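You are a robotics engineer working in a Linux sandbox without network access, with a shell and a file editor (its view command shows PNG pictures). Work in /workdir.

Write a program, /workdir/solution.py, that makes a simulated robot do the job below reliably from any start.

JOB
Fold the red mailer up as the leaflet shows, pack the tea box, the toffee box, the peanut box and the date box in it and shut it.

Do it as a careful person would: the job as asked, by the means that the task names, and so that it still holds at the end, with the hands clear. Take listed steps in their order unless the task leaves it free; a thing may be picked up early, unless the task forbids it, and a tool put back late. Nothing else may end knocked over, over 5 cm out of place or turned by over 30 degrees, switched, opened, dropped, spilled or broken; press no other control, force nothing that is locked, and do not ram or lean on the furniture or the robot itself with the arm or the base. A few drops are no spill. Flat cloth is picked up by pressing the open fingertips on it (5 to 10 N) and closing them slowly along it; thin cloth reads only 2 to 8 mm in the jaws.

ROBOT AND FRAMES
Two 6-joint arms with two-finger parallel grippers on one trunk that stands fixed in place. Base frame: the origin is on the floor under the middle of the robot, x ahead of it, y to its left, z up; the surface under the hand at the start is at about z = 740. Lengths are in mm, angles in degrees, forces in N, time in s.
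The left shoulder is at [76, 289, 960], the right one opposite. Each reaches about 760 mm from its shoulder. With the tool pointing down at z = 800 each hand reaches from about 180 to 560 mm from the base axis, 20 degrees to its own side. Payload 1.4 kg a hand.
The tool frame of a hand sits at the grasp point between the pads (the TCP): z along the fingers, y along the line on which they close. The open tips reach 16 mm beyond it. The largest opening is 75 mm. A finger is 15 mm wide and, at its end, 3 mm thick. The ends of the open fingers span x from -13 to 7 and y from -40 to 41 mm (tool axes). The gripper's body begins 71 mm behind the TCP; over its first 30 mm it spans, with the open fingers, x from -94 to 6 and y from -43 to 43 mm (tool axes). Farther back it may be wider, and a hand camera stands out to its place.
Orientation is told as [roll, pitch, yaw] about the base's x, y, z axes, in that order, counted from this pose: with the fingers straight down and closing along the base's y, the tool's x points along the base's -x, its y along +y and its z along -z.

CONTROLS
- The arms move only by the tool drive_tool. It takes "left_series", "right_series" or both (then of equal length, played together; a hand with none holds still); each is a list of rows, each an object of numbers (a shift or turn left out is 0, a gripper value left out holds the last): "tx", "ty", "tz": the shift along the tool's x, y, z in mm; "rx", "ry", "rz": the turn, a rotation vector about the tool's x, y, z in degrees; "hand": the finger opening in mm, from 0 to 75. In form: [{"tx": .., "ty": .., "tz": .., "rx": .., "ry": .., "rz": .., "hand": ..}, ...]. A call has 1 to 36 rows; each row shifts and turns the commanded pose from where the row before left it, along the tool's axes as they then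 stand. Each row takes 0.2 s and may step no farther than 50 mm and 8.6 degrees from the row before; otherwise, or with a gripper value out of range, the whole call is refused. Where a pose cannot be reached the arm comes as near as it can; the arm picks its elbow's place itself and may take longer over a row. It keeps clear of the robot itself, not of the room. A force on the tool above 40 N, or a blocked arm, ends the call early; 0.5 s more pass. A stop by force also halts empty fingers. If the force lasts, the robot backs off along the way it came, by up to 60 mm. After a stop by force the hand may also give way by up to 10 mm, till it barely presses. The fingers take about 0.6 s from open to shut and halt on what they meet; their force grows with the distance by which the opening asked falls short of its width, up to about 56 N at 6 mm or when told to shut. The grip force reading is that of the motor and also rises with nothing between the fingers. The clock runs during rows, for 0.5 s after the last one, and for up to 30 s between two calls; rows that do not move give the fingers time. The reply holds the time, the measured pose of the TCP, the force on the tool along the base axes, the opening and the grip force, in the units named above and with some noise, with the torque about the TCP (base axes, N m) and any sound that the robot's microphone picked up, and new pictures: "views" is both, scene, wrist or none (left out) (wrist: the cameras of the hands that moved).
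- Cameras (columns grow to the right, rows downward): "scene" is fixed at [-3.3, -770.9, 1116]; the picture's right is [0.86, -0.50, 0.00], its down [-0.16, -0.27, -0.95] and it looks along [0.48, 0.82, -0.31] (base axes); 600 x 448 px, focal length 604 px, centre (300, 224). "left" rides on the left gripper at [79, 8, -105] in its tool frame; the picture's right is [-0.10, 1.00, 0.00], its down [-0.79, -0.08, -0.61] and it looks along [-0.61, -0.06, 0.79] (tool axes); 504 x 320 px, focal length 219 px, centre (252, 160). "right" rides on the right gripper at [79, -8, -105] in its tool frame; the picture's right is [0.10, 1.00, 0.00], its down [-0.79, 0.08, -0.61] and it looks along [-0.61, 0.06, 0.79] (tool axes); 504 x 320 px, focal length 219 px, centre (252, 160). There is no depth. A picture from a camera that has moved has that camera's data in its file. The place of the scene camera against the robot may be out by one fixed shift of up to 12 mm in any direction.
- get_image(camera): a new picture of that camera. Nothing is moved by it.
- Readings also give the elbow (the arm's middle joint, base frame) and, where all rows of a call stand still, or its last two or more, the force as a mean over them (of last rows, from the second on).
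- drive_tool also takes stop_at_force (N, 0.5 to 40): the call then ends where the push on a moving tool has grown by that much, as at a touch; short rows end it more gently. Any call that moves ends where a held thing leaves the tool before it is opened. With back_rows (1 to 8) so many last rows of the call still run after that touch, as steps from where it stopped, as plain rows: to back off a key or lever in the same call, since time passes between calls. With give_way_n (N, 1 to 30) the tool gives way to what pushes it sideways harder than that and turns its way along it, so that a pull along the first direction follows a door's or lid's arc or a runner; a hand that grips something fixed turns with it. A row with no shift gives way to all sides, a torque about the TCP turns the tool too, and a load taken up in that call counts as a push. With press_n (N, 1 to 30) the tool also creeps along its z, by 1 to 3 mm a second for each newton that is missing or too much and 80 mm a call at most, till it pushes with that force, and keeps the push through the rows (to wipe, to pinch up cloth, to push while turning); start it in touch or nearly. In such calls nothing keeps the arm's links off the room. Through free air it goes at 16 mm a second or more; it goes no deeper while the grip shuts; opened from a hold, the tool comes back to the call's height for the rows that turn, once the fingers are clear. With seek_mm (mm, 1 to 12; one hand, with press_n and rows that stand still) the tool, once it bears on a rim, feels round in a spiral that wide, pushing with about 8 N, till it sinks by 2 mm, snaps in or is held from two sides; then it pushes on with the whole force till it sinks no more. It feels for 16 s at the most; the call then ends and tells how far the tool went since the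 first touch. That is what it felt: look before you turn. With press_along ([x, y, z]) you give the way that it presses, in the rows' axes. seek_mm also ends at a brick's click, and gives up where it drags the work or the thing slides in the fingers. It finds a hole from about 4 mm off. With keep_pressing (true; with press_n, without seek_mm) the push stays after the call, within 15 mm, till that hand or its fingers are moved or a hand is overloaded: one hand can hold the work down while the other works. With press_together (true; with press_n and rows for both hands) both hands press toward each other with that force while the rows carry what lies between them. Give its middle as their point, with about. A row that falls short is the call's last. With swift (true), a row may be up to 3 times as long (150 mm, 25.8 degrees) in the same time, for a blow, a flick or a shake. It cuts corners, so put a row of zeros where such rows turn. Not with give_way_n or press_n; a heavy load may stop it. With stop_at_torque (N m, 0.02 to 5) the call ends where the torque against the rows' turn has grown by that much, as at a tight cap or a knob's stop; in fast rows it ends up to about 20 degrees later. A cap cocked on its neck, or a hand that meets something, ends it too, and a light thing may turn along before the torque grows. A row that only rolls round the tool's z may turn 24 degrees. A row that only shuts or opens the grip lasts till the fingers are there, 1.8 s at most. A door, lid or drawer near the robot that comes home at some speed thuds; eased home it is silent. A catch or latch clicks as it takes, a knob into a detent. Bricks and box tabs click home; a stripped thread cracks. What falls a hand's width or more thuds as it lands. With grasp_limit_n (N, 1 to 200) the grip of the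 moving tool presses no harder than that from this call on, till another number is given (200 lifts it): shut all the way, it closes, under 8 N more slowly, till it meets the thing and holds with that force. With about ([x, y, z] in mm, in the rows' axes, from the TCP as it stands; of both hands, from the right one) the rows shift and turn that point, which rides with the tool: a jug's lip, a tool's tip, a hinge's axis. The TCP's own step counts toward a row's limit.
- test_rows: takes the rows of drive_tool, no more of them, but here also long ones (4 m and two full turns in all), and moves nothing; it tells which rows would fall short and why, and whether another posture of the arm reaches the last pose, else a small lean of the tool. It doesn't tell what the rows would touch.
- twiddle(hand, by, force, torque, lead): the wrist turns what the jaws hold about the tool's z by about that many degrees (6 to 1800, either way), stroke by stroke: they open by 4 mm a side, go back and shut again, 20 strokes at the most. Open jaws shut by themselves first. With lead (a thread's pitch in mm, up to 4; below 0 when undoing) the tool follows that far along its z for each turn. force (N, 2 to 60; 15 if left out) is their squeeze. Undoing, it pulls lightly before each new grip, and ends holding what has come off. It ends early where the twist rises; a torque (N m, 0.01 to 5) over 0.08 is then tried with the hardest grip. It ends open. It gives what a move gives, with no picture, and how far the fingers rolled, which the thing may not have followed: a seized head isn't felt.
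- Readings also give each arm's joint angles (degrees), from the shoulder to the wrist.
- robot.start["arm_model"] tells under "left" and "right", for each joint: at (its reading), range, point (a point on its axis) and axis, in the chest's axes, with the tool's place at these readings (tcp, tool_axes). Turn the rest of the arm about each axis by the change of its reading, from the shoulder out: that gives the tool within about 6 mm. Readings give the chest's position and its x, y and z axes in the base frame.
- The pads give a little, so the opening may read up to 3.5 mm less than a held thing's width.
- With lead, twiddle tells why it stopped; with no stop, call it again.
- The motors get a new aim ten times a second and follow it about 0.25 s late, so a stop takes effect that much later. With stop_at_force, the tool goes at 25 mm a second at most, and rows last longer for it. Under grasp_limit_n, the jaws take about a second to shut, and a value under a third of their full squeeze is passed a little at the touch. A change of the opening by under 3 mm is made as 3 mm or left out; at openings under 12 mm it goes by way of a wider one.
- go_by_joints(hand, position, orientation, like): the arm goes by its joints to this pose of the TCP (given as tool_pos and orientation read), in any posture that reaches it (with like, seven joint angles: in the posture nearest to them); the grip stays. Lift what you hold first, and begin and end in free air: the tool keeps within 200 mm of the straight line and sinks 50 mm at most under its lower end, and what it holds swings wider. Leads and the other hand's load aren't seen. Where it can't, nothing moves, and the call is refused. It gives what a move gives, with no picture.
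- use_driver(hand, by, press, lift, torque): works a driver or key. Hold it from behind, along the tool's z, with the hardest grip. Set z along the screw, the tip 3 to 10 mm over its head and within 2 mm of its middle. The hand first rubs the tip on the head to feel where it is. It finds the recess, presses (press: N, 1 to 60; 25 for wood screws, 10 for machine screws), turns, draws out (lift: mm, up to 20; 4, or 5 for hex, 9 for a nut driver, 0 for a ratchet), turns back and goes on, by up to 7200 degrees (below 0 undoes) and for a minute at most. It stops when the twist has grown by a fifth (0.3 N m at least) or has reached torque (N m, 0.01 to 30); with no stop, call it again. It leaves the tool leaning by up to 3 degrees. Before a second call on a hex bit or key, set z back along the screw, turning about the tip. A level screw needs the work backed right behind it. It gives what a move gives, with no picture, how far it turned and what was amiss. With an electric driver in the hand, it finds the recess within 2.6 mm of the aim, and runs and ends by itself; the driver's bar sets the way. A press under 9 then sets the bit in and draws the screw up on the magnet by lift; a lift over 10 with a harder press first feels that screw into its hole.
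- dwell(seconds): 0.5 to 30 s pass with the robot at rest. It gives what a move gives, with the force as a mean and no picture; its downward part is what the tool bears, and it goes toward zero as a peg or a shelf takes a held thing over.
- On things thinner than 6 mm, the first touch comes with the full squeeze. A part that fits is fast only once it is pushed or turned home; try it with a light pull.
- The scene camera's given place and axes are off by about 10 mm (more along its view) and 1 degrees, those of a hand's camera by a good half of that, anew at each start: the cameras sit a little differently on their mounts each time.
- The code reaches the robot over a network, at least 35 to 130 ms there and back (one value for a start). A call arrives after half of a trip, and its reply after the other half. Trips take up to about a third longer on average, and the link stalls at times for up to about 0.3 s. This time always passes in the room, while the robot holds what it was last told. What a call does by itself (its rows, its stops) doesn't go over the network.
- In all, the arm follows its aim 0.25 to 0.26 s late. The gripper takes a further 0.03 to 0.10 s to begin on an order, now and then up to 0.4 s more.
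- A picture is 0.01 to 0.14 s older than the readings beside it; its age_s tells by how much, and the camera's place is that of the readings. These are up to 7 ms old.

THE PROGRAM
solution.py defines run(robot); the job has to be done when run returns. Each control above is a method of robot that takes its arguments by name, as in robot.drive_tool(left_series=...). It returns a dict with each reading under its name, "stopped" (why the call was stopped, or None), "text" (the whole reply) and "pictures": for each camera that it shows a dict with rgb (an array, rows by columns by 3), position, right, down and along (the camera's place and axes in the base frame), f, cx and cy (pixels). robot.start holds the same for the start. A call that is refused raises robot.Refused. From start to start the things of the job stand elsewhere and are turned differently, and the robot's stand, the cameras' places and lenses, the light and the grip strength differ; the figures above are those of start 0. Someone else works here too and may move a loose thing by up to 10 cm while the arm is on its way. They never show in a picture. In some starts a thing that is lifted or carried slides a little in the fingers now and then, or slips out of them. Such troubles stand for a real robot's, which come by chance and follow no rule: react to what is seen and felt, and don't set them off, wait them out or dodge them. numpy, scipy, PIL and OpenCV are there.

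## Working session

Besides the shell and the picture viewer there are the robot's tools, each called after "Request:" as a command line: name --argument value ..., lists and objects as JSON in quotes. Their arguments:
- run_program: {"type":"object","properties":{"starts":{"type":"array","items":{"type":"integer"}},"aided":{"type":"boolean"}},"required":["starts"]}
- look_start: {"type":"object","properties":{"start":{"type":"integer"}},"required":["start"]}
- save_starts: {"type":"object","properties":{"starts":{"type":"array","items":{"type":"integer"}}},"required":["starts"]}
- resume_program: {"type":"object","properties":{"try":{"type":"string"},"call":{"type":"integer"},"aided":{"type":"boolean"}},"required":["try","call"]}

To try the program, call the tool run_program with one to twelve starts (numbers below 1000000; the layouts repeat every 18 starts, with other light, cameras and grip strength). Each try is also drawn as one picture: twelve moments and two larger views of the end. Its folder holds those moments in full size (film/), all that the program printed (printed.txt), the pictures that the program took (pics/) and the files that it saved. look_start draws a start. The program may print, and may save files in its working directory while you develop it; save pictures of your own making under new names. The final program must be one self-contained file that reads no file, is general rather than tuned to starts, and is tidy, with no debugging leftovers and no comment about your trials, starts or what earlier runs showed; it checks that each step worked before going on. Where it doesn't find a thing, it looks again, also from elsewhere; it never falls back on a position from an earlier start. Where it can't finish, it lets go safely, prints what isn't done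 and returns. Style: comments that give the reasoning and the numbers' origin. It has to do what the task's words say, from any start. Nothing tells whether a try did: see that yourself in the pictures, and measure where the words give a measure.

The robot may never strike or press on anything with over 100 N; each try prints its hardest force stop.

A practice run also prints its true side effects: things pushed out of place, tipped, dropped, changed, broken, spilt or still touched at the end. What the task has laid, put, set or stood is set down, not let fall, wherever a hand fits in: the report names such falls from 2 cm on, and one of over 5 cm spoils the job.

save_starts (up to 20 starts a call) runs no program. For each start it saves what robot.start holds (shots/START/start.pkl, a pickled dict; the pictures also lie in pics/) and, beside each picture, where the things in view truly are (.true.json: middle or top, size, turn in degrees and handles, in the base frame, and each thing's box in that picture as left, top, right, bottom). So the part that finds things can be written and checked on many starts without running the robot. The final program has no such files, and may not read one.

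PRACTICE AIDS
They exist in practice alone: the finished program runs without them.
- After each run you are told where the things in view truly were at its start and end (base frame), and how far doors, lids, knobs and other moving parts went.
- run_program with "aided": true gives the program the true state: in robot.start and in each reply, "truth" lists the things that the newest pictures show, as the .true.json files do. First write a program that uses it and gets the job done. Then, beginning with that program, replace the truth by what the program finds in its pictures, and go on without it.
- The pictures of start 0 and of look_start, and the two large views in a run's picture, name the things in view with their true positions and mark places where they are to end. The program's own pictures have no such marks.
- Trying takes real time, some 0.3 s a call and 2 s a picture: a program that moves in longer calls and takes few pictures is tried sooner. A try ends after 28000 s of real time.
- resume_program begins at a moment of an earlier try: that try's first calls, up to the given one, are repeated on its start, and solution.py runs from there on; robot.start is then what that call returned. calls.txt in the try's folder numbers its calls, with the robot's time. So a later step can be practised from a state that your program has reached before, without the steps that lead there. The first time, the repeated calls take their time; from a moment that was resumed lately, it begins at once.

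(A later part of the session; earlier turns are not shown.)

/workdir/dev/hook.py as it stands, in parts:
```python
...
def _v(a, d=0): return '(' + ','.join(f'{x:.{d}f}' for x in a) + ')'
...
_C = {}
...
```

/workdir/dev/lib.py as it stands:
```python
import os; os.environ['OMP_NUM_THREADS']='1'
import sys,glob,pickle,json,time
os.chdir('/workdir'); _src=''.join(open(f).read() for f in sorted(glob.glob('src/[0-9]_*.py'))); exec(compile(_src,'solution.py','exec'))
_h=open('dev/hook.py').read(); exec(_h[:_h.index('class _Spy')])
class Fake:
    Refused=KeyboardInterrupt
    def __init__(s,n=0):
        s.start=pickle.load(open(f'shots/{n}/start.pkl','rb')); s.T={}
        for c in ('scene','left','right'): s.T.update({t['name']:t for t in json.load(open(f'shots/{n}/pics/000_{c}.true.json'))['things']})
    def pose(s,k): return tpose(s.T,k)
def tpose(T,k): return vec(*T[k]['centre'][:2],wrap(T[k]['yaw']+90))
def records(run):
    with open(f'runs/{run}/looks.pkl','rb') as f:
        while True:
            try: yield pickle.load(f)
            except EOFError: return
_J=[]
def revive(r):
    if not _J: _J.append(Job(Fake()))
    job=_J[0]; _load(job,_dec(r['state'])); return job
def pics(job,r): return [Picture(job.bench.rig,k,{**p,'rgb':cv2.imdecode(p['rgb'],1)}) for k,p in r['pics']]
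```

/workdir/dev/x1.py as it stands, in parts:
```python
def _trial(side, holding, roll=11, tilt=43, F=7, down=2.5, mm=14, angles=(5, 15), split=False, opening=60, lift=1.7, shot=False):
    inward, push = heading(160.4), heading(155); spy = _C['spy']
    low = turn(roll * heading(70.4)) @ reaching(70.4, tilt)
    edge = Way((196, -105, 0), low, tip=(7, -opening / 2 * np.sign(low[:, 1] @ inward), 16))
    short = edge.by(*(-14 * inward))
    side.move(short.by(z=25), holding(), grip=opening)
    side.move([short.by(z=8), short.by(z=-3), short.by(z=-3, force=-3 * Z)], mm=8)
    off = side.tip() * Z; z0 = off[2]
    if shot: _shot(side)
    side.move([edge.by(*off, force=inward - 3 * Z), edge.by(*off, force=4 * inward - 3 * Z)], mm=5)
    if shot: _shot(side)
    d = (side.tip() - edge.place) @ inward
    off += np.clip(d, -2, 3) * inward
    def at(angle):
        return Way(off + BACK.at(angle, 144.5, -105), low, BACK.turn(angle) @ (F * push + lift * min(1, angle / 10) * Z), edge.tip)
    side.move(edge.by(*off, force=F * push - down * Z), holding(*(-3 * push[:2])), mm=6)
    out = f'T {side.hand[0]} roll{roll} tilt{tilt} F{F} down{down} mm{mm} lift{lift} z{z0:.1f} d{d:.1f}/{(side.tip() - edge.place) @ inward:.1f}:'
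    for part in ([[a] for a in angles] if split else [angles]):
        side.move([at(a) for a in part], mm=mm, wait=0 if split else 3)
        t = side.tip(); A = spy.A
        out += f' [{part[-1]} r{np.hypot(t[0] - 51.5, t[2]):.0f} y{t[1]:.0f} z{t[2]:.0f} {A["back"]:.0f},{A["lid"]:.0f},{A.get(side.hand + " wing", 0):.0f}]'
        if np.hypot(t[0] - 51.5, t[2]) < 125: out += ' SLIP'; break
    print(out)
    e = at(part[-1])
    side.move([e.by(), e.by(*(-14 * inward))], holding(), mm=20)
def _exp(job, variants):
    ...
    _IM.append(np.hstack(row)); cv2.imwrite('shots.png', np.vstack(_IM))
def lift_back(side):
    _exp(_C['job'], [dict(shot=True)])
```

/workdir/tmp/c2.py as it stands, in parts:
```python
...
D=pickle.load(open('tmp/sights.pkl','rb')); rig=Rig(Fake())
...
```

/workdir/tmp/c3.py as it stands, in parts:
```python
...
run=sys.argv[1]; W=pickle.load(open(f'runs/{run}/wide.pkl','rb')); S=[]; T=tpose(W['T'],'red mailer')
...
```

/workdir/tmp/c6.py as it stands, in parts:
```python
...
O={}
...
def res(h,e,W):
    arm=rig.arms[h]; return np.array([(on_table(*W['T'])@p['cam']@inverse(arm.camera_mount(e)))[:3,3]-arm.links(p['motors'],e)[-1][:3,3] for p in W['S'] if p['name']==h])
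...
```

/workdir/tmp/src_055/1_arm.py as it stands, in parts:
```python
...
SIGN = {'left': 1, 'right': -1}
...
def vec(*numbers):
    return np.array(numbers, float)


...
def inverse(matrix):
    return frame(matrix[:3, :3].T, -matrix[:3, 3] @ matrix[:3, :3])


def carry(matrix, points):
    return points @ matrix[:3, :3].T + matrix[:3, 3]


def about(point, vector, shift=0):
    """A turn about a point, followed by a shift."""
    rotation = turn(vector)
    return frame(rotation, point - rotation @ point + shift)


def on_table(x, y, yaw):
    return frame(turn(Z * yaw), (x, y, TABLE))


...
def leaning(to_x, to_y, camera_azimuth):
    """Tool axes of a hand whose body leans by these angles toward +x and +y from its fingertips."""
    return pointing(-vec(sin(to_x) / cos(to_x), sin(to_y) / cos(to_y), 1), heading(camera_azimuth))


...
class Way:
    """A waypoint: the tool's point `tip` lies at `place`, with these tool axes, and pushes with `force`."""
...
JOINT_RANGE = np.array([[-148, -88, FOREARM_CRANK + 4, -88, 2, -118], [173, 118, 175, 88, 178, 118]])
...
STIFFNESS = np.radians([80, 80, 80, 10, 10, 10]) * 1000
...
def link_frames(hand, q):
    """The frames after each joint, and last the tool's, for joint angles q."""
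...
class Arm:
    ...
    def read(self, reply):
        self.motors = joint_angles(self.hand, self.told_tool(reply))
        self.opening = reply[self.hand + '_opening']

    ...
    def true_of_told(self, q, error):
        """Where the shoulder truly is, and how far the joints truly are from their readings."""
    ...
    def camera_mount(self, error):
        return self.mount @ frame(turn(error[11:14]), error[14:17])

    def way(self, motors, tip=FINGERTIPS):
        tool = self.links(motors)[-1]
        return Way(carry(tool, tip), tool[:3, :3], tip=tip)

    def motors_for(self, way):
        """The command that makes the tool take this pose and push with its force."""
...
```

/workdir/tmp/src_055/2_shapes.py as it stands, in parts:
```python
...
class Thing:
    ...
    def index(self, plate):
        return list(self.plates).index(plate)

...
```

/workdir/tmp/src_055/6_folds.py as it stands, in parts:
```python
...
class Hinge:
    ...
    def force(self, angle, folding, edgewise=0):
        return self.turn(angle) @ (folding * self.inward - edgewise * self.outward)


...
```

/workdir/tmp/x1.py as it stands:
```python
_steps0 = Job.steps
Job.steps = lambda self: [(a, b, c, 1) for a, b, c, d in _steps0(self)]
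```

```bash
cd /workdir && python3 tmp/c3.py 059_start28 | tail -1; python3 tmp/c3.py 060_start34 | tail -1; cat > tmp/c7.py <<'E'
exec(open('/workdir/tmp/c6.py').read().split("\nif __name__=='__main__':\n  for lam")[0])
for n in (28,34,30):
  W=D['w']=pickle.load(open(f'tmp/wide{n}.pkl','rb'))
  for h in SIGN:
    for cap in (7,8.6,10,12,99):
        O.update(lam=.001,w=1,ord=np.inf,cap=cap,sat='hard'); e,m=run('w',h,C); r=res(h,e,W); r-=r.mean(0)
        print(n,h[0],cap,f'{m:.3f}',_v(e[:6],1),_v(e[6:8],1),_v(e[8:11]),_v(e[17:],2),_v(r.std(0),1),_v(abs(r).max(0),1),flush=True)
E
python3 tmp/c7.py
```

```text
68 [397.    2.   -2.9]
71 [421.  -10.    5.7]
28 l 7 0.850 (0.6,-0.7,0.7,-0.6,2.1,-1.5) (-0.1,-1.1) (2,-6,-3) (0.09,0.06,0.49,1.01) (1.0,2.2,1.0) (3.6,10.0,2.7)
28 l 8.6 0.850 (0.6,-0.7,0.7,-0.6,2.1,-1.5) (-0.1,-1.1) (2,-6,-3) (0.09,0.06,0.49,1.01) (1.0,2.2,1.0) (3.6,10.0,2.7)
28 l 10 0.850 (0.6,-0.7,0.7,-0.6,2.1,-1.5) (-0.1,-1.1) (2,-6,-3) (0.09,0.06,0.49,1.01) (1.0,2.2,1.0) (3.6,10.0,2.7)
28 l 12 0.850 (0.6,-0.7,0.7,-0.6,2.1,-1.5) (-0.1,-1.1) (2,-6,-3) (0.09,0.06,0.49,1.01) (1.0,2.2,1.0) (3.6,10.0,2.7)
28 l 99 0.850 (0.6,-0.7,0.7,-0.6,2.1,-1.5) (-0.1,-1.1) (2,-6,-3) (0.09,0.06,0.49,1.01) (1.0,2.2,1.0) (3.6,10.0,2.7)
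28 r 7 0.951 (-0.3,-0.4,0.9,-6.1,-1.3,-3.0) (-0.1,-1.1) (-19,4,2) (0.11,0.08,0.38,0.76) (1.0,1.4,1.3) (3.0,4.1,2.9)
28 r 8.6 0.938 (-0.6,-0.0,0.6,-6.0,-1.2,-3.0) (-0.0,-1.3) (-22,5,2) (0.10,0.06,0.44,0.79) (0.9,1.4,1.3) (2.6,3.2,2.9)
28 r 10 0.962 (-0.9,0.3,0.3,-5.9,-1.2,-3.1) (0.0,-1.4) (-25,6,2) (0.09,0.05,0.50,0.82) (1.1,1.6,1.3) (2.4,3.2,2.9)
28 r 12 1.384 (0.9,-1.3,2.0,-6.6,-1.6,-3.3) (-0.2,-0.9) (-7,-3,2) (0.12,0.05,0.40,0.81) (2.8,3.0,1.4) (7.7,6.8,3.0)
28 r 99 1.384 (0.9,-1.3,2.0,-6.6,-1.6,-3.3) (-0.2,-0.9) (-7,-3,2) (0.12,0.05,0.40,0.81) (2.8,3.0,1.4) (7.7,6.8,3.0)
34 l 7 0.859 (-1.4,0.2,0.5,3.3,-1.4,0.9) (0.3,-1.5) (13,-7,-5) (0.06,0.05,0.43,0.76) (1.1,1.9,0.9) (3.1,4.6,2.7)
34 l 8.6 0.870 (-1.1,0.1,0.4,3.4,-1.4,0.9) (0.3,-1.5) (14,-6,-5) (0.06,0.05,0.43,0.75) (1.0,1.8,0.9) (2.3,4.3,2.6)
34 l 10 0.870 (-1.1,0.1,0.4,3.4,-1.4,0.9) (0.3,-1.5) (14,-6,-5) (0.06,0.05,0.43,0.75) (1.0,1.8,0.9) (2.3,4.3,2.6)
34 l 12 0.870 (-1.1,0.1,0.4,3.4,-1.4,0.9) (0.3,-1.5) (14,-6,-5) (0.06,0.05,0.43,0.75) (1.0,1.8,0.9) (2.3,4.3,2.6)
34 l 99 0.870 (-1.1,0.1,0.4,3.4,-1.4,0.9) (0.3,-1.5) (14,-6,-5) (0.06,0.05,0.43,0.75) (1.0,1.8,0.9) (2.3,4.3,2.6)
34 r 7 0.845 (0.1,1.2,0.1,3.4,-1.2,-1.5) (-0.1,-2.6) (15,-1,-7) (0.06,0.06,0.51,1.05) (1.1,1.5,1.1) (3.8,3.2,4.1)
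34 r 8.6 0.853 (0.4,1.3,0.0,3.4,-1.2,-1.5) (-0.1,-2.6) (16,-2,-7) (0.06,0.06,0.52,1.02) (1.3,1.6,1.1) (4.2,3.4,4.1)
34 r 10 0.872 (0.2,1.4,-0.1,3.5,-1.2,-1.5) (-0.1,-2.6) (15,-2,-7) (0.06,0.06,0.52,1.00) (1.3,1.5,1.1) (4.0,3.2,4.1)
34 r 12 0.872 (0.2,1.4,-0.1,3.5,-1.2,-1.5) (-0.1,-2.6) (15,-2,-7) (0.06,0.06,0.52,1.00) (1.3,1.5,1.1) (4.0,3.2,4.1)
34 r 99 0.872 (0.2,1.4,-0.1,3.5,-1.2,-1.5) (-0.1,-2.6) (15,-2,-7) (0.06,0.06,0.52,1.00) (1.3,1.5,1.1) (4.0,3.2,4.1)
30 l 7 0.832 (-0.7,-0.3,0.3,-1.9,-1.5,1.1) (-0.0,-0.8) (-7,-2,-1) (0.07,0.03,0.43,0.63) (0.9,1.3,0.8) (1.8,4.8,2.0)
30 l 8.6 0.832 (-0.7,-0.3,0.3,-1.9,-1.5,1.1) (-0.0,-0.8) (-7,-2,-1) (0.07,0.03,0.43,0.63) (0.9,1.3,0.8) (1.8,4.8,2.0)
30 l 10 0.832 (-0.7,-0.3,0.3,-1.9,-1.5,1.1) (-0.0,-0.8) (-7,-2,-1) (0.07,0.03,0.43,0.63) (0.9,1.3,0.8) (1.8,4.8,2.0)
30 l 12 0.832 (-0.7,-0.3,0.3,-1.9,-1.5,1.1) (-0.0,-0.8) (-7,-2,-1) (0.07,0.03,0.43,0.63) (0.9,1.3,0.8) (1.8,4.8,2.0)
30 l 99 0.832 (-0.7,-0.3,0.3,-1.9,-1.5,1.1) (-0.0,-0.8) (-7,-2,-1) (0.07,0.03,0.43,0.63) (0.9,1.3,0.8) (1.8,4.8,2.0)
30 r 7 0.916 (0.3,1.5,-0.4,6.5,-0.0,3.0) (0.5,-1.5) (27,-3,-4) (0.04,0.11,0.43,0.90) (1.2,1.3,1.0) (2.6,3.9,2.5)
30 r 8.6 0.815 (0.5,0.9,0.6,6.1,-0.0,2.9) (0.4,-1.4) (31,-2,-3) (0.05,0.10,0.40,0.91) (1.1,1.3,0.9) (3.2,3.1,2.2)
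30 r 10 0.811 (0.7,0.5,1.2,5.7,-0.1,2.8) (0.3,-1.3) (35,-2,-2) (0.06,0.10,0.38,0.97) (1.3,1.4,0.9) (3.5,3.5,2.0)
30 r 12 0.962 (1.3,0.4,0.7,6.3,0.0,2.8) (0.4,-1.5) (36,-6,-4) (0.08,0.12,0.31,1.01) (2.1,1.9,1.0) (5.4,4.3,2.2)
30 r 99 1.351 (3.0,-0.0,-0.1,7.6,0.2,3.1) (0.2,-1.5) (44,-15,-10) (0.08,0.08,0.33,0.65) (3.8,3.7,0.9) (8.9,8.9,2.4)
```

```bash
cd /workdir && ./ed <<'E'
@@ 1
# What can be wrong with an arm, as usual value and spread, from fits to pictures of a known shape: six joint zeros,
...
SCENE_SPREAD = vec(
==>
# What can be wrong with an arm, as usual value and spread, from fits to pictures of a known shape: six joint zeros,
# tilt of the shoulder, shift of the hand, turn and shift of the camera, and the sag of joints 2 to 5 in degrees per N m.
ARM_ERROR = np.r_[0, -.2, .6, 0, 0, 0, 0, -1.2, 3, 0, -2.5, [0] * 6, .07, .05, .4, .8]
ARM_SPREAD = np.r_[1, 1, 1, 3, 3, 3, .4, .5, 3, 6, 3, [.5] * 3, [5] * 3, .03, .04, .15, .3]
SHIFT_PER_DEGREE = vec(4.3, 0, -.6)             # in the same fits the hand's shift goes with the zero of joint 4,
MOST_FOR_SHIFT = 8.6                            # and fades near full stretch, where a joint would be off by more than this
SCENE_SPREAD = vec(
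@@ 1
def joint_angles(hand, tool):
==>
def jacobian(hand, q, tip=np.zeros(3)):
    """For each joint, how a point of the tool shifts and how the tool turns, per radian."""
    links, s = np.array(link_frames(hand, q)), SIGN[hand]
    axes = np.einsum('nij,nj->ni', links[:6, :3, :3], (-s * Z, Y, Y, Y, -s * X, -s * Z))
    return np.c_[np.cross(axes, carry(links[6], tip) - links[:6, :3, 3]), axes]


def joint_angles(hand, tool):
@@ 1
        """Where the shoulder truly is, and how far the joints truly are from their readings."""
==>
        """How the shoulder is tilted, and how far the joints truly are from their readings."""
@@ 1
        shoulder = about(vec(60, 300 * SIGN[self.hand], 960), np.r_[error[6:8], 0], error[8:11])
        return shoulder, error[:6] + np.r_[0, error[17:] * torques, 0]
==>
        shoulder = about(vec(60, 300 * SIGN[self.hand], 960), np.r_[error[6:8], 0])
        shift = np.r_[error[8:11] + error[3] * SHIFT_PER_DEGREE, 0, 0, 0]
        for_shift = np.degrees(np.linalg.lstsq(jacobian(self.hand, q).T, shift, rcond=None)[0])
        for_shift /= max(1, abs(for_shift).max() / MOST_FOR_SHIFT)
        return shoulder, error[:6] + for_shift + np.r_[0, error[17:] * torques, 0]
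@@ 1
        motors = q - self.true_of_told(q - self.error[:6], self.error)[1]
...
        return motors
==>
        motors = q - self.error[:6]
        for _ in range(3):
            motors = q - self.true_of_told(motors.clip(*JOINT_RANGE), self.error)[1]
        if way.force.any():
            motors += jacobian(self.hand, q, way.tip)[:, :3] @ way.force / STIFFNESS
        return motors
E
cat > tmp/c8.py <<'E'
exec(open('/workdir/tmp/c2.py').read().split("if __name__")[0])
def res(h,e,W):
    arm=rig.arms[h]; return np.array([carry(on_table(*W['T'])@p['cam']@inverse(arm.camera_mount(e)),vec(0,0,60))-carry(arm.links(p['motors'],e)[-1],vec(0,0,60)) for p in W['S'] if p['name']==h])
for s in list(D):
  for h in SIGN:
    e,m=run(s,h,ARM_SPREAD); out=f'{s} {h[0]} {m:.2f} {_v(e[:6],1)}{_v(e[6:8],1)}{_v(e[8:11])}{_v(e[11:14],1)}{_v(e[14:17])}{_v(e[17:],2)}'
    if s in (28,30,34):
        W=pickle.load(open(f'tmp/wide{s}.pkl','rb')); W['T']=D[s]['T']; r=res(h,e,W)-res(h,e,D[s]).mean(0); out+=f' rms{_v(np.sqrt((r**2).mean(0)),1)} max{_v(abs(r).max(0),1)}'
    print(out,flush=True)
import timeit; a=rig.arms['right']; w=Way((400,-100,800),leaning(0,0,-90),(0,0,-3)); print(timeit.timeit(lambda:a.motors_for(w),number=200)*5,'ms')
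E
python3 tmp/c8.py
```

```text
20 l 0.64 (-0.5,-0.3,0.6,-0.7,-1.2,-3.5)(0.1,-1.3)(4,-5,-4)(-0.8,0.2,0.4)(0,-3,9)(0.07,0.05,0.41,0.76)
20 r 0.76 (-0.4,-0.2,1.0,2.5,-1.0,3.9)(-0.1,-1.4)(4,-0,-2)(0.7,-0.6,-0.6)(4,-2,-2)(0.06,0.05,0.43,0.74)
21 l 0.66 (-0.1,-0.4,1.3,2.2,1.3,0.0)(-0.1,-1.2)(4,-8,-1)(-0.5,0.1,0.1)(5,4,-0)(0.07,0.05,0.41,0.77)
21 r 0.73 (0.2,-0.3,0.4,3.0,0.4,1.6)(0.2,-1.0)(4,1,-3)(-0.2,0.2,0.1)(1,-3,5)(0.07,0.05,0.45,0.79)
22 l 0.65 (0.2,-0.4,0.7,-4.1,0.2,1.1)(0.2,-1.3)(3,-3,-4)(-0.5,-0.5,0.5)(-8,-2,-9)(0.07,0.06,0.41,0.83)
22 r 0.68 (-0.5,-0.4,0.9,-0.8,-1.2,-1.2)(-0.1,-1.4)(3,3,-3)(-0.5,0.2,-0.3)(-2,5,1)(0.07,0.05,0.43,0.70)
23 l 0.65 (0.0,-0.1,0.7,1.4,-0.7,-3.5)(-0.1,-1.3)(5,-3,-3)(-0.3,-0.0,0.3)(5,-0,4)(0.07,0.05,0.46,0.69)
23 r 0.68 (-0.1,-0.3,0.5,-3.0,0.2,-4.0)(-0.2,-1.1)(2,7,-1)(-0.9,0.2,0.0)(-3,-4,6)(0.08,0.05,0.44,0.90)
24 l 0.72 (-0.0,-0.3,1.4,2.1,1.5,4.8)(0.1,-1.7)(4,-5,-2)(-0.4,0.2,-0.2)(4,-1,-7)(0.07,0.05,0.44,0.66)
24 r 0.78 (-0.8,-0.3,0.8,-1.8,-3.1,-0.6)(-0.2,-1.3)(4,-0,-2)(0.4,0.3,0.1)(1,3,-0)(0.08,0.05,0.42,0.85)
25 l 0.72 (1.1,-0.4,1.1,0.2,3.3,1.5)(-0.2,-1.5)(5,-6,-3)(-0.0,0.7,0.7)(-5,2,-8)(0.07,0.05,0.45,0.70)
25 r 0.70 (-0.4,-0.5,0.8,-0.8,-0.1,1.7)(-0.0,-1.0)(3,4,-2)(0.1,-0.5,-0.4)(-1,-9,7)(0.07,0.06,0.44,0.85)
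26 l 0.69 (-0.3,-0.4,0.8,0.1,-0.7,-5.5)(0.1,-1.2)(3,-8,-2)(-0.2,0.3,-0.0)(2,9,-4)(0.08,0.05,0.40,0.81)
26 r 0.64 (0.3,-0.1,0.8,3.3,0.2,-1.9)(0.1,-1.3)(4,3,-2)(0.0,-0.3,-0.3)(-1,4,2)(0.07,0.05,0.43,0.64)
27 l 0.69 (-0.5,-0.5,1.3,2.0,0.3,2.7)(0.1,-1.2)(4,-7,-2)(-0.6,-0.5,-0.2)(-1,2,-3)(0.07,0.06,0.44,0.79)
27 r 0.70 (0.3,-0.2,0.7,-0.2,0.0,-1.6)(-0.0,-1.2)(5,2,-2)(-0.3,-0.6,-0.4)(1,-9,-16)(0.07,0.05,0.42,0.76)
28 l 0.76 (0.6,-0.5,0.7,-0.5,2.1,-1.0)(-0.1,-1.1)(4,-7,-2)(-0.5,0.2,-0.0)(2,1,-7)(0.07,0.05,0.45,0.84) rms(0.9,2.6,1.5) max(2.3,11.8,3.1)
28 r 0.72 (-0.6,0.1,0.2,-5.5,-1.3,-2.9)(-0.1,-1.3)(2,5,-2)(-0.0,-0.2,-0.7)(5,-2,-14)(0.07,0.05,0.45,0.81) rms(1.0,1.5,1.8) max(3.0,3.3,4.1)
29 l 0.62 (-1.4,-0.3,0.7,-4.0,-2.3,4.3)(0.1,-1.3)(3,-3,-3)(0.6,0.1,-0.1)(1,1,-2)(0.07,0.06,0.41,0.75)
29 r 0.70 (0.4,-0.4,0.5,-2.0,0.3,-1.6)(0.1,-1.1)(4,3,-3)(-0.3,-0.2,0.4)(-5,2,-5)(0.08,0.05,0.42,0.77)
30 l 0.68 (-0.8,-0.4,0.7,-1.9,-1.4,1.1)(-0.2,-0.9)(2,-4,-2)(-0.6,0.4,0.3)(4,3,12)(0.07,0.05,0.42,0.83) rms(1.0,1.5,1.1) max(3.4,3.8,2.4)
30 r 0.74 (0.5,0.1,0.9,6.2,-0.1,2.9)(0.3,-1.1)(5,-2,-0)(0.0,-0.4,-0.1)(-6,3,-7)(0.07,0.06,0.46,0.67) rms(1.0,1.2,1.1) max(3.5,2.9,3.5)
34 l 0.65 (-0.9,-0.4,0.7,3.5,-1.2,1.1)(0.2,-1.2)(2,-5,-3)(-0.1,-0.0,0.7)(4,4,10)(0.07,0.06,0.41,0.88) rms(1.1,1.9,1.1) max(2.7,4.7,2.6)
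34 r 0.63 (0.0,-0.1,0.8,3.3,-1.0,-1.5)(-0.2,-1.7)(3,2,-4)(-0.1,-0.2,-0.2)(-5,-2,8)(0.07,0.05,0.39,0.64) rms(0.9,1.8,1.4) max(2.5,4.1,5.6)
1.0485117850112147 ms
```

```bash
cd /workdir && python3 - <<'E'
s=open('dev/x1.py').read()
s=s[:s.index('def lift_back')].replace("np.clip(d, -2, 3)","np.clip(d - 2, -5, 5)")+'''
def lift_back(side):
    A = dict(angles=(5, 15, 20))
    _exp(_C['job'], [A, dict(A, F=5), dict(A, roll=4, F=5), dict(A, roll=4), dict(A, roll=-3, F=5, opening=10), dict(A, F=3.5), dict(A, F=5, mm=7), A])
'''
s=s.replace(", dict(A, roll=-3, F=5, opening=10)","")
open('dev/x1.py','w').write(s)
E
./dry -q 0 2>&1 | tail -5; ./mk x=dev/x1.py
```

```text
   pick peanut box [ 538. -379. -180.] right 60.0 27.0 pack:1159
   pack:1165 13 r4-tuck:2@5
   put:1092 3 r-box:4@0 r3-right ridge:-2@0
The mailer is folded, packed and shut.
time 657 calls 321
```

Request:
run_program --starts '[20,24,26,27,30,34]' --aided true

```text
start 20: the program ran to its end; ended at 289 s after 186 calls; force stops 0; side effects: none; picture: runs/061_start20/film.png
truly, at the start (base frame, mm): red mailer middle [455.0, -42.0, 741.0], turned -85.0 degrees; tea box middle [665.0, 293.0, 749.0], turned 81.0 degrees; red mailer inside top [459.0, -42.0, 743.0], turned -85.0 degrees; toffee box middle [482.0, 299.0, 749.0], turned -99.0 degrees; peanut box middle [557.0, -346.0, 749.0], turned -158.0 degrees; date box middle [489.0, -442.0, 749.0], turned -46.0 degrees; red mailer left front ear middle [365.0, 63.0, 741.0], turned to -0.0 degrees (shut 90.0, open 0.0); red mailer left outer wall middle [445.0, 81.0, 741.0], turned to -0.0 degrees (shut 90.0, open 0.0); red mailer left wall top middle [442.0, 115.0, 741.0], turned to -0.0 degrees (shut 90.0, open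 0.0); red mailer left inner wall middle [439.0, 148.0, 741.0], turned to -0.0 degrees (shut 90.0, open 0.0); red mailer front wall middle [373.0, -49.0, 741.0], turned to 0.0 degrees (shut 90.0, open 0.0); red mailer left back ear middle [526.0, 76.0, 741.0], turned to 0.0 degrees (shut 90.0, open 0.0); red mailer right front ear middle [384.0, -161.0, 741.0], turned to -0.0 degrees (shut 90.0, open 0.0); red mailer back wall middle [537.0, -36.0, 741.0], turned to -0.0 degrees (shut 90.0, open 0.0); red mailer right outer wall middle [465.0, -166.0, 741.0], turned to -0.0 degrees (shut 90.0, open 0.0); red mailer right wall top middle [468.0, -200.0, 741.0], turned to -0.0 degrees (shut 90.0, open 0.0)
truly, at the end (base frame, mm): red mailer middle [411.0, -8.0, 741.0], turned -91.0 degrees; tea box middle [481.0, 349.0, 749.0], turned 90.0 degrees; red mailer inside top [415.0, -8.0, 743.0], turned -91.0 degrees; toffee box middle [400.0, 348.0, 749.0], turned -90.0 degrees; peanut box middle [557.0, -346.0, 749.0], turned -158.0 degrees; date box middle [489.0, -442.0, 749.0], turned -46.0 degrees; red mailer left inner wall middle [413.0, 183.0, 742.0], turned to -0.0 degrees (shut 90.0, open 0.0); red mailer left wall top middle [413.0, 150.0, 742.0], turned to 0.0 degrees (shut 90.0, open 0.0); red mailer right inner wall middle [409.0, -199.0, 742.0], turned to 0.0 degrees (shut 90.0, open 0.0); red mailer right wall top middle [409.0, -166.0, 742.0], turned to 0.0 degrees (shut 90.0, open 0.0); red mailer left outer wall middle [412.0, 116.0, 742.0], turned to 0.1 degrees (shut 90.0, open 0.0); red mailer right outer wall middle [409.0, -132.0, 742.0], turned to 0.0 degrees (shut 90.0, open 0.0); red mailer left back ear middle [493.0, 104.0, 742.0], turned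 to 0.8 degrees (shut 90.0, open 0.0); red mailer right back ear middle [490.0, -121.0, 742.0], turned to 0.9 degrees (shut 90.0, open 0.0); red mailer left front ear middle [331.0, 106.0, 742.0], turned to 0.0 degrees (shut 90.0, open 0.0); red mailer right front ear middle [329.0, -119.0, 742.0], turned to 0.0 degrees (shut 90.0, open 0.0)
truly, parts that move: red mailer left front ear turns from 90 (shut) to 0 (open) degrees: -0 at the start, -0 to -0 on the way, 0 at the end; red mailer left outer wall turns from 90 (shut) to 0 (open) degrees: -0 at the start, -0 to 0.1 on the way, 0.1 at the end; red mailer left wall top turns from 90 (shut) to 0 (open) degrees: -0 at the start, -0 to 0.1 on the way, 0 at the end; red mailer left inner wall turns from 90 (shut) to 0 (open) degrees: -0 at the start, -0 to -0 on the way, -0 at the end; red mailer front wall turns from 90 (shut) to 0 (open) degrees: 0 at the start, 0 to 0.1 on the way, 0.1 at the end; red mailer left back ear turns from 90 (shut) to 0 (open) degrees: 0 at the start, 0 to 0.8 on the way, 0.8 at the end; red mailer right front ear turns from 90 (shut) to 0 (open) degrees: -0 at the start, -0 to -0 on the way, 0 at the end; red mailer back wall turns from 90 (shut) to 0 (open) degrees: -0 at the start, -0 to 12.5 on the way, 0.6 at the end

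start 24: the program ran to its end; ended at 330 s after 194 calls; force stops 0; side effects: none; picture: runs/061_start24/film.png
truly, at the start (base frame, mm): red mailer middle [336.0, -204.0, 741.0], turned -129.0 degrees; tea box middle [510.0, 166.0, 749.0], turned 113.0 degrees; red mailer inside top [339.0, -206.0, 743.0], turned -129.0 degrees; toffee box middle [394.0, 161.0, 749.0], turned 120.0 degrees; peanut box middle [534.0, -520.0, 749.0], turned 38.0 degrees; date box middle [404.0, -528.0, 749.0], turned -93.0 degrees; red mailer right back ear middle [327.0, -342.0, 741.0], turned to 0.0 degrees (shut 90.0, open 0.0); red mailer left front ear middle [345.0, -66.0, 741.0], turned to -0.0 degrees (shut 90.0, open 0.0); red mailer right wall top middle [236.0, -326.0, 741.0], turned to -0.0 degrees (shut 90.0, open 0.0); red mailer right inner wall middle [215.0, -352.0, 741.0], turned to -0.0 degrees (shut 90.0, open 0.0); red mailer right outer wall middle [258.0, -300.0, 741.0], turned to -0.0 degrees (shut 90.0, open 0.0); red mailer right lid wing middle [396.0, -388.0, 741.0], turned to 0.0 degrees (shut 90.0, open 0.0); red mailer front wall middle [273.0, -152.0, 741.0], turned to 0.0 degrees (shut 90.0, open 0.0); red mailer back wall middle [400.0, -256.0, 741.0], turned to -0.0 degrees (shut 90.0, open 0.0); red mailer left outer wall middle [415.0, -108.0, 741.0], turned to -0.0 degrees (shut 90.0, open 0.0); red mailer right front ear middle [203.0, -240.0, 741.0], turned to -0.0 degrees (shut 90.0, open 0.0)
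truly, at the end (base frame, mm): red mailer middle [402.0, -2.0, 741.0], turned -95.0 degrees; tea box middle [480.0, 343.0, 749.0], turned 90.0 degrees; red mailer inside top [406.0, -2.0, 743.0], turned -95.0 degrees; toffee box middle [398.0, 343.0, 749.0], turned 90.0 degrees; peanut box middle [534.0, -520.0, 749.0], turned 38.0 degrees; date box middle [404.0, -528.0, 749.0], turned -93.0 degrees; red mailer left inner wall middle [418.0, 188.0, 742.0], turned to 0.1 degrees (shut 90.0, open 0.0); red mailer right inner wall middle [386.0, -192.0, 742.0], turned to -0.0 degrees (shut 90.0, open 0.0); red mailer left wall top middle [415.0, 155.0, 742.0], turned to 0.0 degrees (shut 90.0, open 0.0); red mailer right wall top middle [388.0, -159.0, 742.0], turned to 0.1 degrees (shut 90.0, open 0.0); red mailer left outer wall middle [412.0, 122.0, 742.0], turned to 0.1 degrees (shut 90.0, open 0.0); red mailer right outer wall middle [391.0, -126.0, 742.0], turned to 0.0 degrees (shut 90.0, open 0.0); red mailer right back ear middle [473.0, -121.0, 742.0], turned to 0.0 degrees (shut 90.0, open 0.0); red mailer left back ear middle [491.0, 103.0, 742.0], turned to -0.0 degrees (shut 90.0, open 0.0); red mailer left front ear middle [331.0, 117.0, 742.0], turned to 0.0 degrees (shut 90.0, open 0.0); red mailer right front ear middle [312.0, -107.0, 742.0], turned to 0.0 degrees (shut 90.0, open 0.0)
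truly, parts that move: red mailer right back ear turns from 90 (shut) to 0 (open) degrees: 0 at the start, 0 to 0 on the way, 0 at the end; red mailer left front ear turns from 90 (shut) to 0 (open) degrees: -0 at the start, -0 to -0 on the way, 0 at the end; red mailer right wall top turns from 90 (shut) to 0 (open) degrees: -0 at the start, -0 to 0.1 on the way, 0.1 at the end; red mailer right inner wall turns from 90 (shut) to 0 (open) degrees: -0 at the start, -0 to -0 on the way, -0 at the end; red mailer right outer wall turns from 90 (shut) to 0 (open) degrees: -0 at the start, -0 to 0.1 on the way, 0 at the end; red mailer right lid wing turns from 90 (shut) to 0 (open) degrees: 0 at the start, 0 to 7.4 on the way, 0.3 at the end; red mailer front wall turns from 90 (shut) to 0 (open) degrees: 0 at the start, 0 to 0.1 on the way, 0.1 at the end; red mailer back wall turns from 90 (shut) to 0 (open) degrees: -0 at the start, -0 to 13.8 on the way, 0.8 at the end

start 26: the program ran to its end; ended at 387 s after 232 calls; force stops 0; side effects: none; picture: runs/061_start26/film.png
truly, at the start (base frame, mm): red mailer middle [460.0, 101.0, 741.0], turned 113.0 degrees; tea box middle [343.0, 415.0, 749.0], turned -173.0 degrees; red mailer inside top [456.0, 99.0, 743.0], turned 113.0 degrees; toffee box middle [287.0, 275.0, 749.0], turned -175.0 degrees; peanut box middle [343.0, -175.0, 749.0], turned -19.0 degrees; date box middle [540.0, -212.0, 749.0], turned 86.0 degrees; red mailer left lid wing middle [351.0, -59.0, 741.0], turned to 0.0 degrees (shut 90.0, open 0.0); red mailer left back ear middle [430.0, -34.0, 741.0], turned to 0.0 degrees (shut 90.0, open 0.0); red mailer tuck flap middle [240.0, 7.0, 741.0], turned to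 -0.0 degrees (shut 90.0, open 0.0); red mailer lid middle [311.0, 37.0, 741.0], turned to -0.0 degrees (shut 90.0, open 0.0); red mailer back wall middle [384.0, 69.0, 741.0], turned to -0.0 degrees (shut 90.0, open 0.0); red mailer right inner wall middle [385.0, 276.0, 741.0], turned to -0.0 degrees (shut 90.0, open 0.0); red mailer right back ear middle [342.0, 173.0, 741.0], turned to 0.0 degrees (shut 90.0, open 0.0); red mailer right wall top middle [398.0, 246.0, 741.0], turned to -0.0 degrees (shut 90.0, open 0.0); red mailer left outer wall middle [509.0, -13.0, 741.0], turned to -0.0 degrees (shut 90.0, open 0.0); red mailer left wall top middle [522.0, -44.0, 741.0], turned to -0.0 degrees (shut 90.0, open 0.0)
truly, at the end (base frame, mm): red mailer middle [400.0, 5.0, 741.0], turned -93.0 degrees; tea box middle [343.0, 415.0, 749.0], turned -173.0 degrees; red mailer inside top [404.0, 5.0, 743.0], turned -93.0 degrees; toffee box middle [476.0, 347.0, 749.0], turned -91.0 degrees; peanut box middle [398.0, -346.0, 749.0], turned -90.0 degrees; date box middle [480.0, -347.0, 749.0], turned 90.0 degrees; red mailer left inner wall middle [410.0, 196.0, 742.0], turned to -0.0 degrees (shut 90.0, open 0.0); red mailer left wall top middle [408.0, 163.0, 742.0], turned to 0.1 degrees (shut 90.0, open 0.0); red mailer right inner wall middle [390.0, -185.0, 742.0], turned to -0.0 degrees (shut 90.0, open 0.0); red mailer right wall top middle [392.0, -152.0, 742.0], turned to 0.1 degrees (shut 90.0, open 0.0); red mailer left outer wall middle [406.0, 129.0, 742.0], turned to 0.1 degrees (shut 90.0, open 0.0); red mailer right outer wall middle [394.0, -119.0, 742.0], turned to 0.1 degrees (shut 90.0, open 0.0); red mailer right back ear middle [475.0,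 -111.0, 742.0], turned to -0.0 degrees (shut 90.0, open 0.0); red mailer left back ear middle [486.0, 113.0, 742.0], turned to 0.0 degrees (shut 90.0, open 0.0); red mailer left front ear middle [325.0, 122.0, 742.0], turned to 0.1 degrees (shut 90.0, open 0.0); red mailer right front ear middle [314.0, -103.0, 742.0], turned to 0.1 degrees (shut 90.0, open 0.0)
truly, parts that move: red mailer left lid wing turns from 90 (shut) to 0 (open) degrees: 0 at the start, 0 to 8.1 on the way, 0.8 at the end; red mailer left back ear turns from 90 (shut) to 0 (open) degrees: 0 at the start, 0 to 0.1 on the way, 0 at the end; red mailer tuck flap turns from 90 (shut) to 0 (open) degrees: -0 at the start, -0 to 0.6 on the way, 0.2 at the end; red mailer lid turns from 90 (shut) to 0 (open) degrees: -0 at the start, -1.4 to 9.4 on the way, -1.3 at the end; red mailer back wall turns from 90 (shut) to 0 (open) degrees: -0 at the start, -0 to 12.9 on the way, 0.9 at the end; red mailer right inner wall turns from 90 (shut) to 0 (open) degrees: -0 at the start, -0 to -0 on the way, -0 at the end; red mailer right back ear turns from 90 (shut) to 0 (open) degrees: 0 at the start, 0 to 0.1 on the way, -0 at the end; red mailer right wall top turns from 90 (shut) to 0 (open) degrees: -0 at the start, -0 to 0.1 on the way, 0.1 at the end

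start 27: the program ran to its end; ended at 297 s after 186 calls; force stops 0; side effects: none; picture: runs/061_start27/film.png
truly, at the start (base frame, mm): red mailer middle [378.0, -16.0, 741.0], turned -99.0 degrees; tea box middle [537.0, 165.0, 749.0], turned -163.0 degrees; red mailer inside top [382.0, -17.0, 743.0], turned -99.0 degrees; toffee box middle [404.0, 340.0, 749.0], turned 132.0 degrees; peanut box middle [458.0, -345.0, 749.0], turned -135.0 degrees; date box middle [596.0, -315.0, 749.0], turned -150.0 degrees; red mailer left front ear middle [316.0, 108.0, 741.0], turned to -0.0 degrees (shut 90.0, open 0.0); red mailer left outer wall middle [397.0, 107.0, 741.0], turned to -0.0 degrees (shut 90.0, open 0.0); red mailer left wall top middle [403.0, 140.0, 741.0], turned to -0.0 degrees (shut 90.0, open 0.0); red mailer left inner wall middle [408.0, 173.0, 741.0], turned to -0.0 degrees (shut 90.0, open 0.0); red mailer front wall middle [298.0, -3.0, 741.0], turned to 0.0 degrees (shut 90.0, open 0.0); red mailer left back ear middle [475.0, 83.0, 741.0], turned to 0.0 degrees (shut 90.0, open 0.0); red mailer back wall middle [460.0, -29.0, 741.0], turned to -0.0 degrees (shut 90.0, open 0.0); red mailer right front ear middle [281.0, -115.0, 741.0], turned to -0.0 degrees (shut 90.0, open 0.0); red mailer left lid wing middle [555.0, 62.0, 741.0], turned to 0.0 degrees (shut 90.0, open 0.0); red mailer right outer wall middle [359.0, -138.0, 741.0], turned to -0.0 degrees (shut 90.0, open 0.0)
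truly, at the end (base frame, mm): red mailer middle [399.0, 0.0, 741.0], turned -92.0 degrees; tea box middle [519.0, 351.0, 749.0], turned -90.0 degrees; red mailer inside top [403.0, 0.0, 743.0], turned -92.0 degrees; toffee box middle [404.0, 340.0, 749.0], turned 132.0 degrees; peanut box middle [458.0, -345.0, 749.0], turned -135.0 degrees; date box middle [362.0, -345.0, 749.0], turned -89.0 degrees; red mailer right inner wall middle [394.0, -191.0, 742.0], turned to -0.0 degrees (shut 90.0, open 0.0); red mailer right wall top middle [395.0, -158.0, 742.0], turned to 0.0 degrees (shut 90.0, open 0.0); red mailer left inner wall middle [405.0, 191.0, 742.0], turned to 0.1 degrees (shut 90.0, open 0.0); red mailer left wall top middle [404.0, 158.0, 742.0], turned to -0.1 degrees (shut 90.0, open 0.0); red mailer right outer wall middle [396.0, -124.0, 742.0], turned to 0.0 degrees (shut 90.0, open 0.0); red mailer left outer wall middle [403.0, 124.0, 742.0], turned to 0.1 degrees (shut 90.0, open 0.0); red mailer right back ear middle [477.0, -115.0, 742.0], turned to -0.0 degrees (shut 90.0, open 0.0); red mailer left back ear middle [483.0, 110.0, 742.0], turned to -0.0 degrees (shut 90.0, open 0.0); red mailer right front ear middle [316.0, -110.0, 742.0], turned to 0.0 degrees (shut 90.0, open 0.0); red mailer left front ear middle [322.0, 115.0, 742.0], turned to 0.0 degrees (shut 90.0, open 0.0)
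truly, parts that move: red mailer left front ear turns from 90 (shut) to 0 (open) degrees: -0 at the start, -0 to -0 on the way, 0 at the end; red mailer left outer wall turns from 90 (shut) to 0 (open) degrees: -0 at the start, -0 to 0.1 on the way, 0.1 at the end; red mailer left wall top turns from 90 (shut) to 0 (open) degrees: -0 at the start, -0.1 to -0 on the way, -0.1 at the end; red mailer left inner wall turns from 90 (shut) to 0 (open) degrees: -0 at the start, -0 to 0.1 on the way, 0.1 at the end; red mailer front wall turns from 90 (shut) to 0 (open) degrees: 0 at the start, 0 to 0.1 on the way, 0.1 at the end; red mailer left back ear turns from 90 (shut) to 0 (open) degrees: 0 at the start, 0 to 0 on the way, -0 at the end; red mailer back wall turns from 90 (shut) to 0 (open) degrees: -0 at the start, -0 to 12.8 on the way, 0.6 at the end; red mailer right front ear turns from 90 (shut) to 0 (open) degrees: -0 at the start, -0 to -0 on the way, 0 at the end

start 30: the program ran to its end; ended at 298 s after 187 calls; force stops 0; side effects: none; picture: runs/061_start30/film.png
truly, at the start (base frame, mm): red mailer middle [471.0, -69.0, 741.0], turned -64.0 degrees; tea box middle [452.0, 321.0, 749.0], turned 129.0 degrees; red mailer inside top [475.0, -68.0, 743.0], turned -64.0 degrees; toffee box middle [686.0, 220.0, 749.0], turned 27.0 degrees; peanut box middle [328.0, -327.0, 749.0], turned 25.0 degrees; date box middle [444.0, -396.0, 749.0], turned 141.0 degrees; red mailer right front ear middle [447.0, -206.0, 741.0], turned to -0.0 degrees (shut 90.0, open 0.0); red mailer front wall middle [397.0, -105.0, 741.0], turned to 0.0 degrees (shut 90.0, open 0.0); red mailer right outer wall middle [524.0, -181.0, 741.0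], turned to -0.0 degrees (shut 90.0, open 0.0); red mailer right wall top middle [539.0, -212.0, 741.0], turned to -0.0 degrees (shut 90.0, open 0.0); red mailer right inner wall middle [553.0, -241.0, 741.0], turned to -0.0 degrees (shut 90.0, open 0.0); red mailer left front ear middle [350.0, -3.0, 741.0], turned to -0.0 degrees (shut 90.0, open 0.0); red mailer right back ear middle [592.0, -136.0, 741.0], turned to 0.0 degrees (shut 90.0, open 0.0); red mailer left outer wall middle [417.0, 43.0, 741.0], turned to -0.0 degrees (shut 90.0, open 0.0); red mailer back wall middle [545.0, -34.0, 741.0], turned to -0.0 degrees (shut 90.0, open 0.0); red mailer left wall top middle [403.0, 73.0, 741.0], turned to -0.0 degrees (shut 90.0, open 0.0)
truly, at the end (base frame, mm): red mailer middle [405.0, -18.0, 741.0], turned -85.0 degrees; tea box middle [398.0, 347.0, 749.0], turned 90.0 degrees; red mailer inside top [409.0, -17.0, 743.0], turned -85.0 degrees; toffee box middle [479.0, 349.0, 749.0], turned 90.0 degrees; peanut box middle [328.0, -327.0, 749.0], turned 25.0 degrees; date box middle [444.0, -396.0, 749.0], turned 141.0 degrees; red mailer right inner wall middle [421.0, -208.0, 742.0], turned to -0.0 degrees (shut 90.0, open 0.0); red mailer right wall top middle [418.0, -175.0, 742.0], turned to 0.2 degrees (shut 90.0, open 0.0); red mailer left inner wall middle [388.0, 172.0, 742.0], turned to -0.0 degrees (shut 90.0, open 0.0); red mailer left wall top middle [391.0, 139.0, 742.0], turned to 0.1 degrees (shut 90.0, open 0.0); red mailer right outer wall middle [415.0, -141.0, 742.0], turned to 0.0 degrees (shut 90.0, open 0.0); red mailer left outer wall middle [394.0, 106.0, 742.0], turned to 0.1 degrees (shut 90.0, open 0.0); red mailer right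 back ear middle [495.0, -123.0, 742.0], turned to -0.0 degrees (shut 90.0, open 0.0); red mailer left back ear middle [475.0, 101.0, 742.0], turned to 1.1 degrees (shut 90.0, open 0.0); red mailer right front ear middle [334.0, -137.0, 742.0], turned to 0.0 degrees (shut 90.0, open 0.0); red mailer left front ear middle [315.0, 87.0, 742.0], turned to 0.0 degrees (shut 90.0, open 0.0)
truly, parts that move: red mailer right front ear turns from 90 (shut) to 0 (open) degrees: -0 at the start, -0 to -0 on the way, 0 at the end; red mailer front wall turns from 90 (shut) to 0 (open) degrees: 0 at the start, 0 to 0 on the way, 0 at the end; red mailer right outer wall turns from 90 (shut) to 0 (open) degrees: -0 at the start, -0 to 0.1 on the way, 0 at the end; red mailer right wall top turns from 90 (shut) to 0 (open) degrees: -0 at the start, -0 to 0.2 on the way, 0.2 at the end; red mailer right inner wall turns from 90 (shut) to 0 (open) degrees: -0 at the start, -0 to -0 on the way, -0 at the end; red mailer left front ear turns from 90 (shut) to 0 (open) degrees: -0 at the start, -0 to -0 on the way, 0 at the end; red mailer right back ear turns from 90 (shut) to 0 (open) degrees: 0 at the start, 0 to 0 on the way, -0 at the end; red mailer left outer wall turns from 90 (shut) to 0 (open) degrees: -0 at the start, -0 to 0.1 on the way, 0.1 at the end

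start 34: the program ran to its end; ended at 390 s after 232 calls; force stops 0; side effects: none; picture: runs/061_start34/film.png
truly, at the start (base frame, mm): red mailer middle [448.0, -56.0, 741.0], turned 69.0 degrees; tea box middle [563.0, 438.0, 749.0], turned 158.0 degrees; red mailer inside top [444.0, -55.0, 743.0], turned 69.0 degrees; toffee box middle [367.0, 236.0, 749.0], turned -69.0 degrees; peanut box middle [486.0, -289.0, 749.0], turned 75.0 degrees; date box middle [584.0, -190.0, 749.0], turned -29.0 degrees; red mailer right lid wing middle [333.0, 99.0, 741.0], turned to 0.0 degrees (shut 90.0, open 0.0); red mailer right back ear middle [413.0, 78.0, 741.0], turned to 0.0 degrees (shut 90.0, open 0.0); red mailer tuck flap middle [224.0, 30.0, 741.0], turned to -0.0 degrees (shut 90.0, open 0.0); red mailer lid middle [296.0, 2.0, 741.0], turned to -0.0 degrees (shut 90.0, open 0.0); red mailer back wall middle [371.0, -27.0, 741.0], turned to -0.0 degrees (shut 90.0, open 0.0); red mailer right wall top middle [504.0, 91.0, 741.0], turned to -0.0 degrees (shut 90.0, open 0.0); red mailer right outer wall middle [492.0, 60.0, 741.0], turned to -0.0 degrees (shut 90.0, open 0.0); red mailer right inner wall middle [516.0, 122.0, 741.0], turned to -0.0 degrees (shut 90.0, open 0.0); red mailer left lid wing middle [258.0, -95.0, 741.0], turned to 0.0 degrees (shut 90.0, open 0.0); red mailer left inner wall middle [379.0, -234.0, 741.0], turned to -0.0 degrees (shut 90.0, open 0.0)
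truly, at the end (base frame, mm): red mailer middle [403.0, -6.0, 741.0], turned -88.0 degrees; tea box middle [563.0, 438.0, 749.0], turned 158.0 degrees; red mailer inside top [407.0, -6.0, 743.0], turned -88.0 degrees; toffee box middle [396.0, 347.0, 749.0], turned -90.0 degrees; peanut box middle [397.0, -350.0, 749.0], turned 91.0 degrees; date box middle [479.0, -350.0, 749.0], turned -89.0 degrees; red mailer right inner wall middle [410.0, -197.0, 742.0], turned to 0.0 degrees (shut 90.0, open 0.0); red mailer right wall top middle [409.0, -164.0, 742.0], turned to -0.0 degrees (shut 90.0, open 0.0); red mailer left inner wall middle [395.0, 185.0, 742.0], turned to -0.0 degrees (shut 90.0, open 0.0); red mailer left wall top middle [396.0, 152.0, 742.0], turned to 0.0 degrees (shut 90.0, open 0.0); red mailer right outer wall middle [408.0, -130.0, 742.0], turned to 0.0 degrees (shut 90.0, open 0.0); red mailer left outer wall middle [398.0, 118.0, 742.0], turned to 0.1 degrees (shut 90.0, open 0.0); red mailer right back ear middle [488.0, -115.0, 742.0], turned to -0.0 degrees (shut 90.0, open 0.0); red mailer left back ear middle [479.0, 110.0, 742.0], turned to -0.0 degrees (shut 90.0, open 0.0); red mailer left front ear middle [318.0, 103.0, 742.0], turned to 0.1 degrees (shut 90.0, open 0.0); red mailer right front ear middle [327.0, -122.0, 742.0], turned to 0.1 degrees (shut 90.0, open 0.0)
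truly, parts that move: red mailer right lid wing turns from 90 (shut) to 0 (open) degrees: 0 at the start, -0.1 to 8.9 on the way, -0.1 at the end; red mailer right back ear turns from 90 (shut) to 0 (open) degrees: 0 at the start, 0 to 0.1 on the way, -0 at the end; red mailer tuck flap turns from 90 (shut) to 0 (open) degrees: -0 at the start, -0 to 0.5 on the way, 0.3 at the end; red mailer lid turns from 90 (shut) to 0 (open) degrees: -0 at the start, -1.3 to 11.1 on the way, -1.3 at the end; red mailer back wall turns from 90 (shut) to 0 (open) degrees: -0 at the start, -0 to 13.5 on the way, 0.8 at the end; red mailer right wall top turns from 90 (shut) to 0 (open) degrees: -0 at the start, -0 to 0.2 on the way, -0 at the end; red mailer right outer wall turns from 90 (shut) to 0 (open) degrees: -0 at the start, -0 to -0 on the way, 0 at the end; red mailer right inner wall turns from 90 (shut) to 0 (open) degrees: -0 at the start, -0 to -0 on the way, 0 at the end
```

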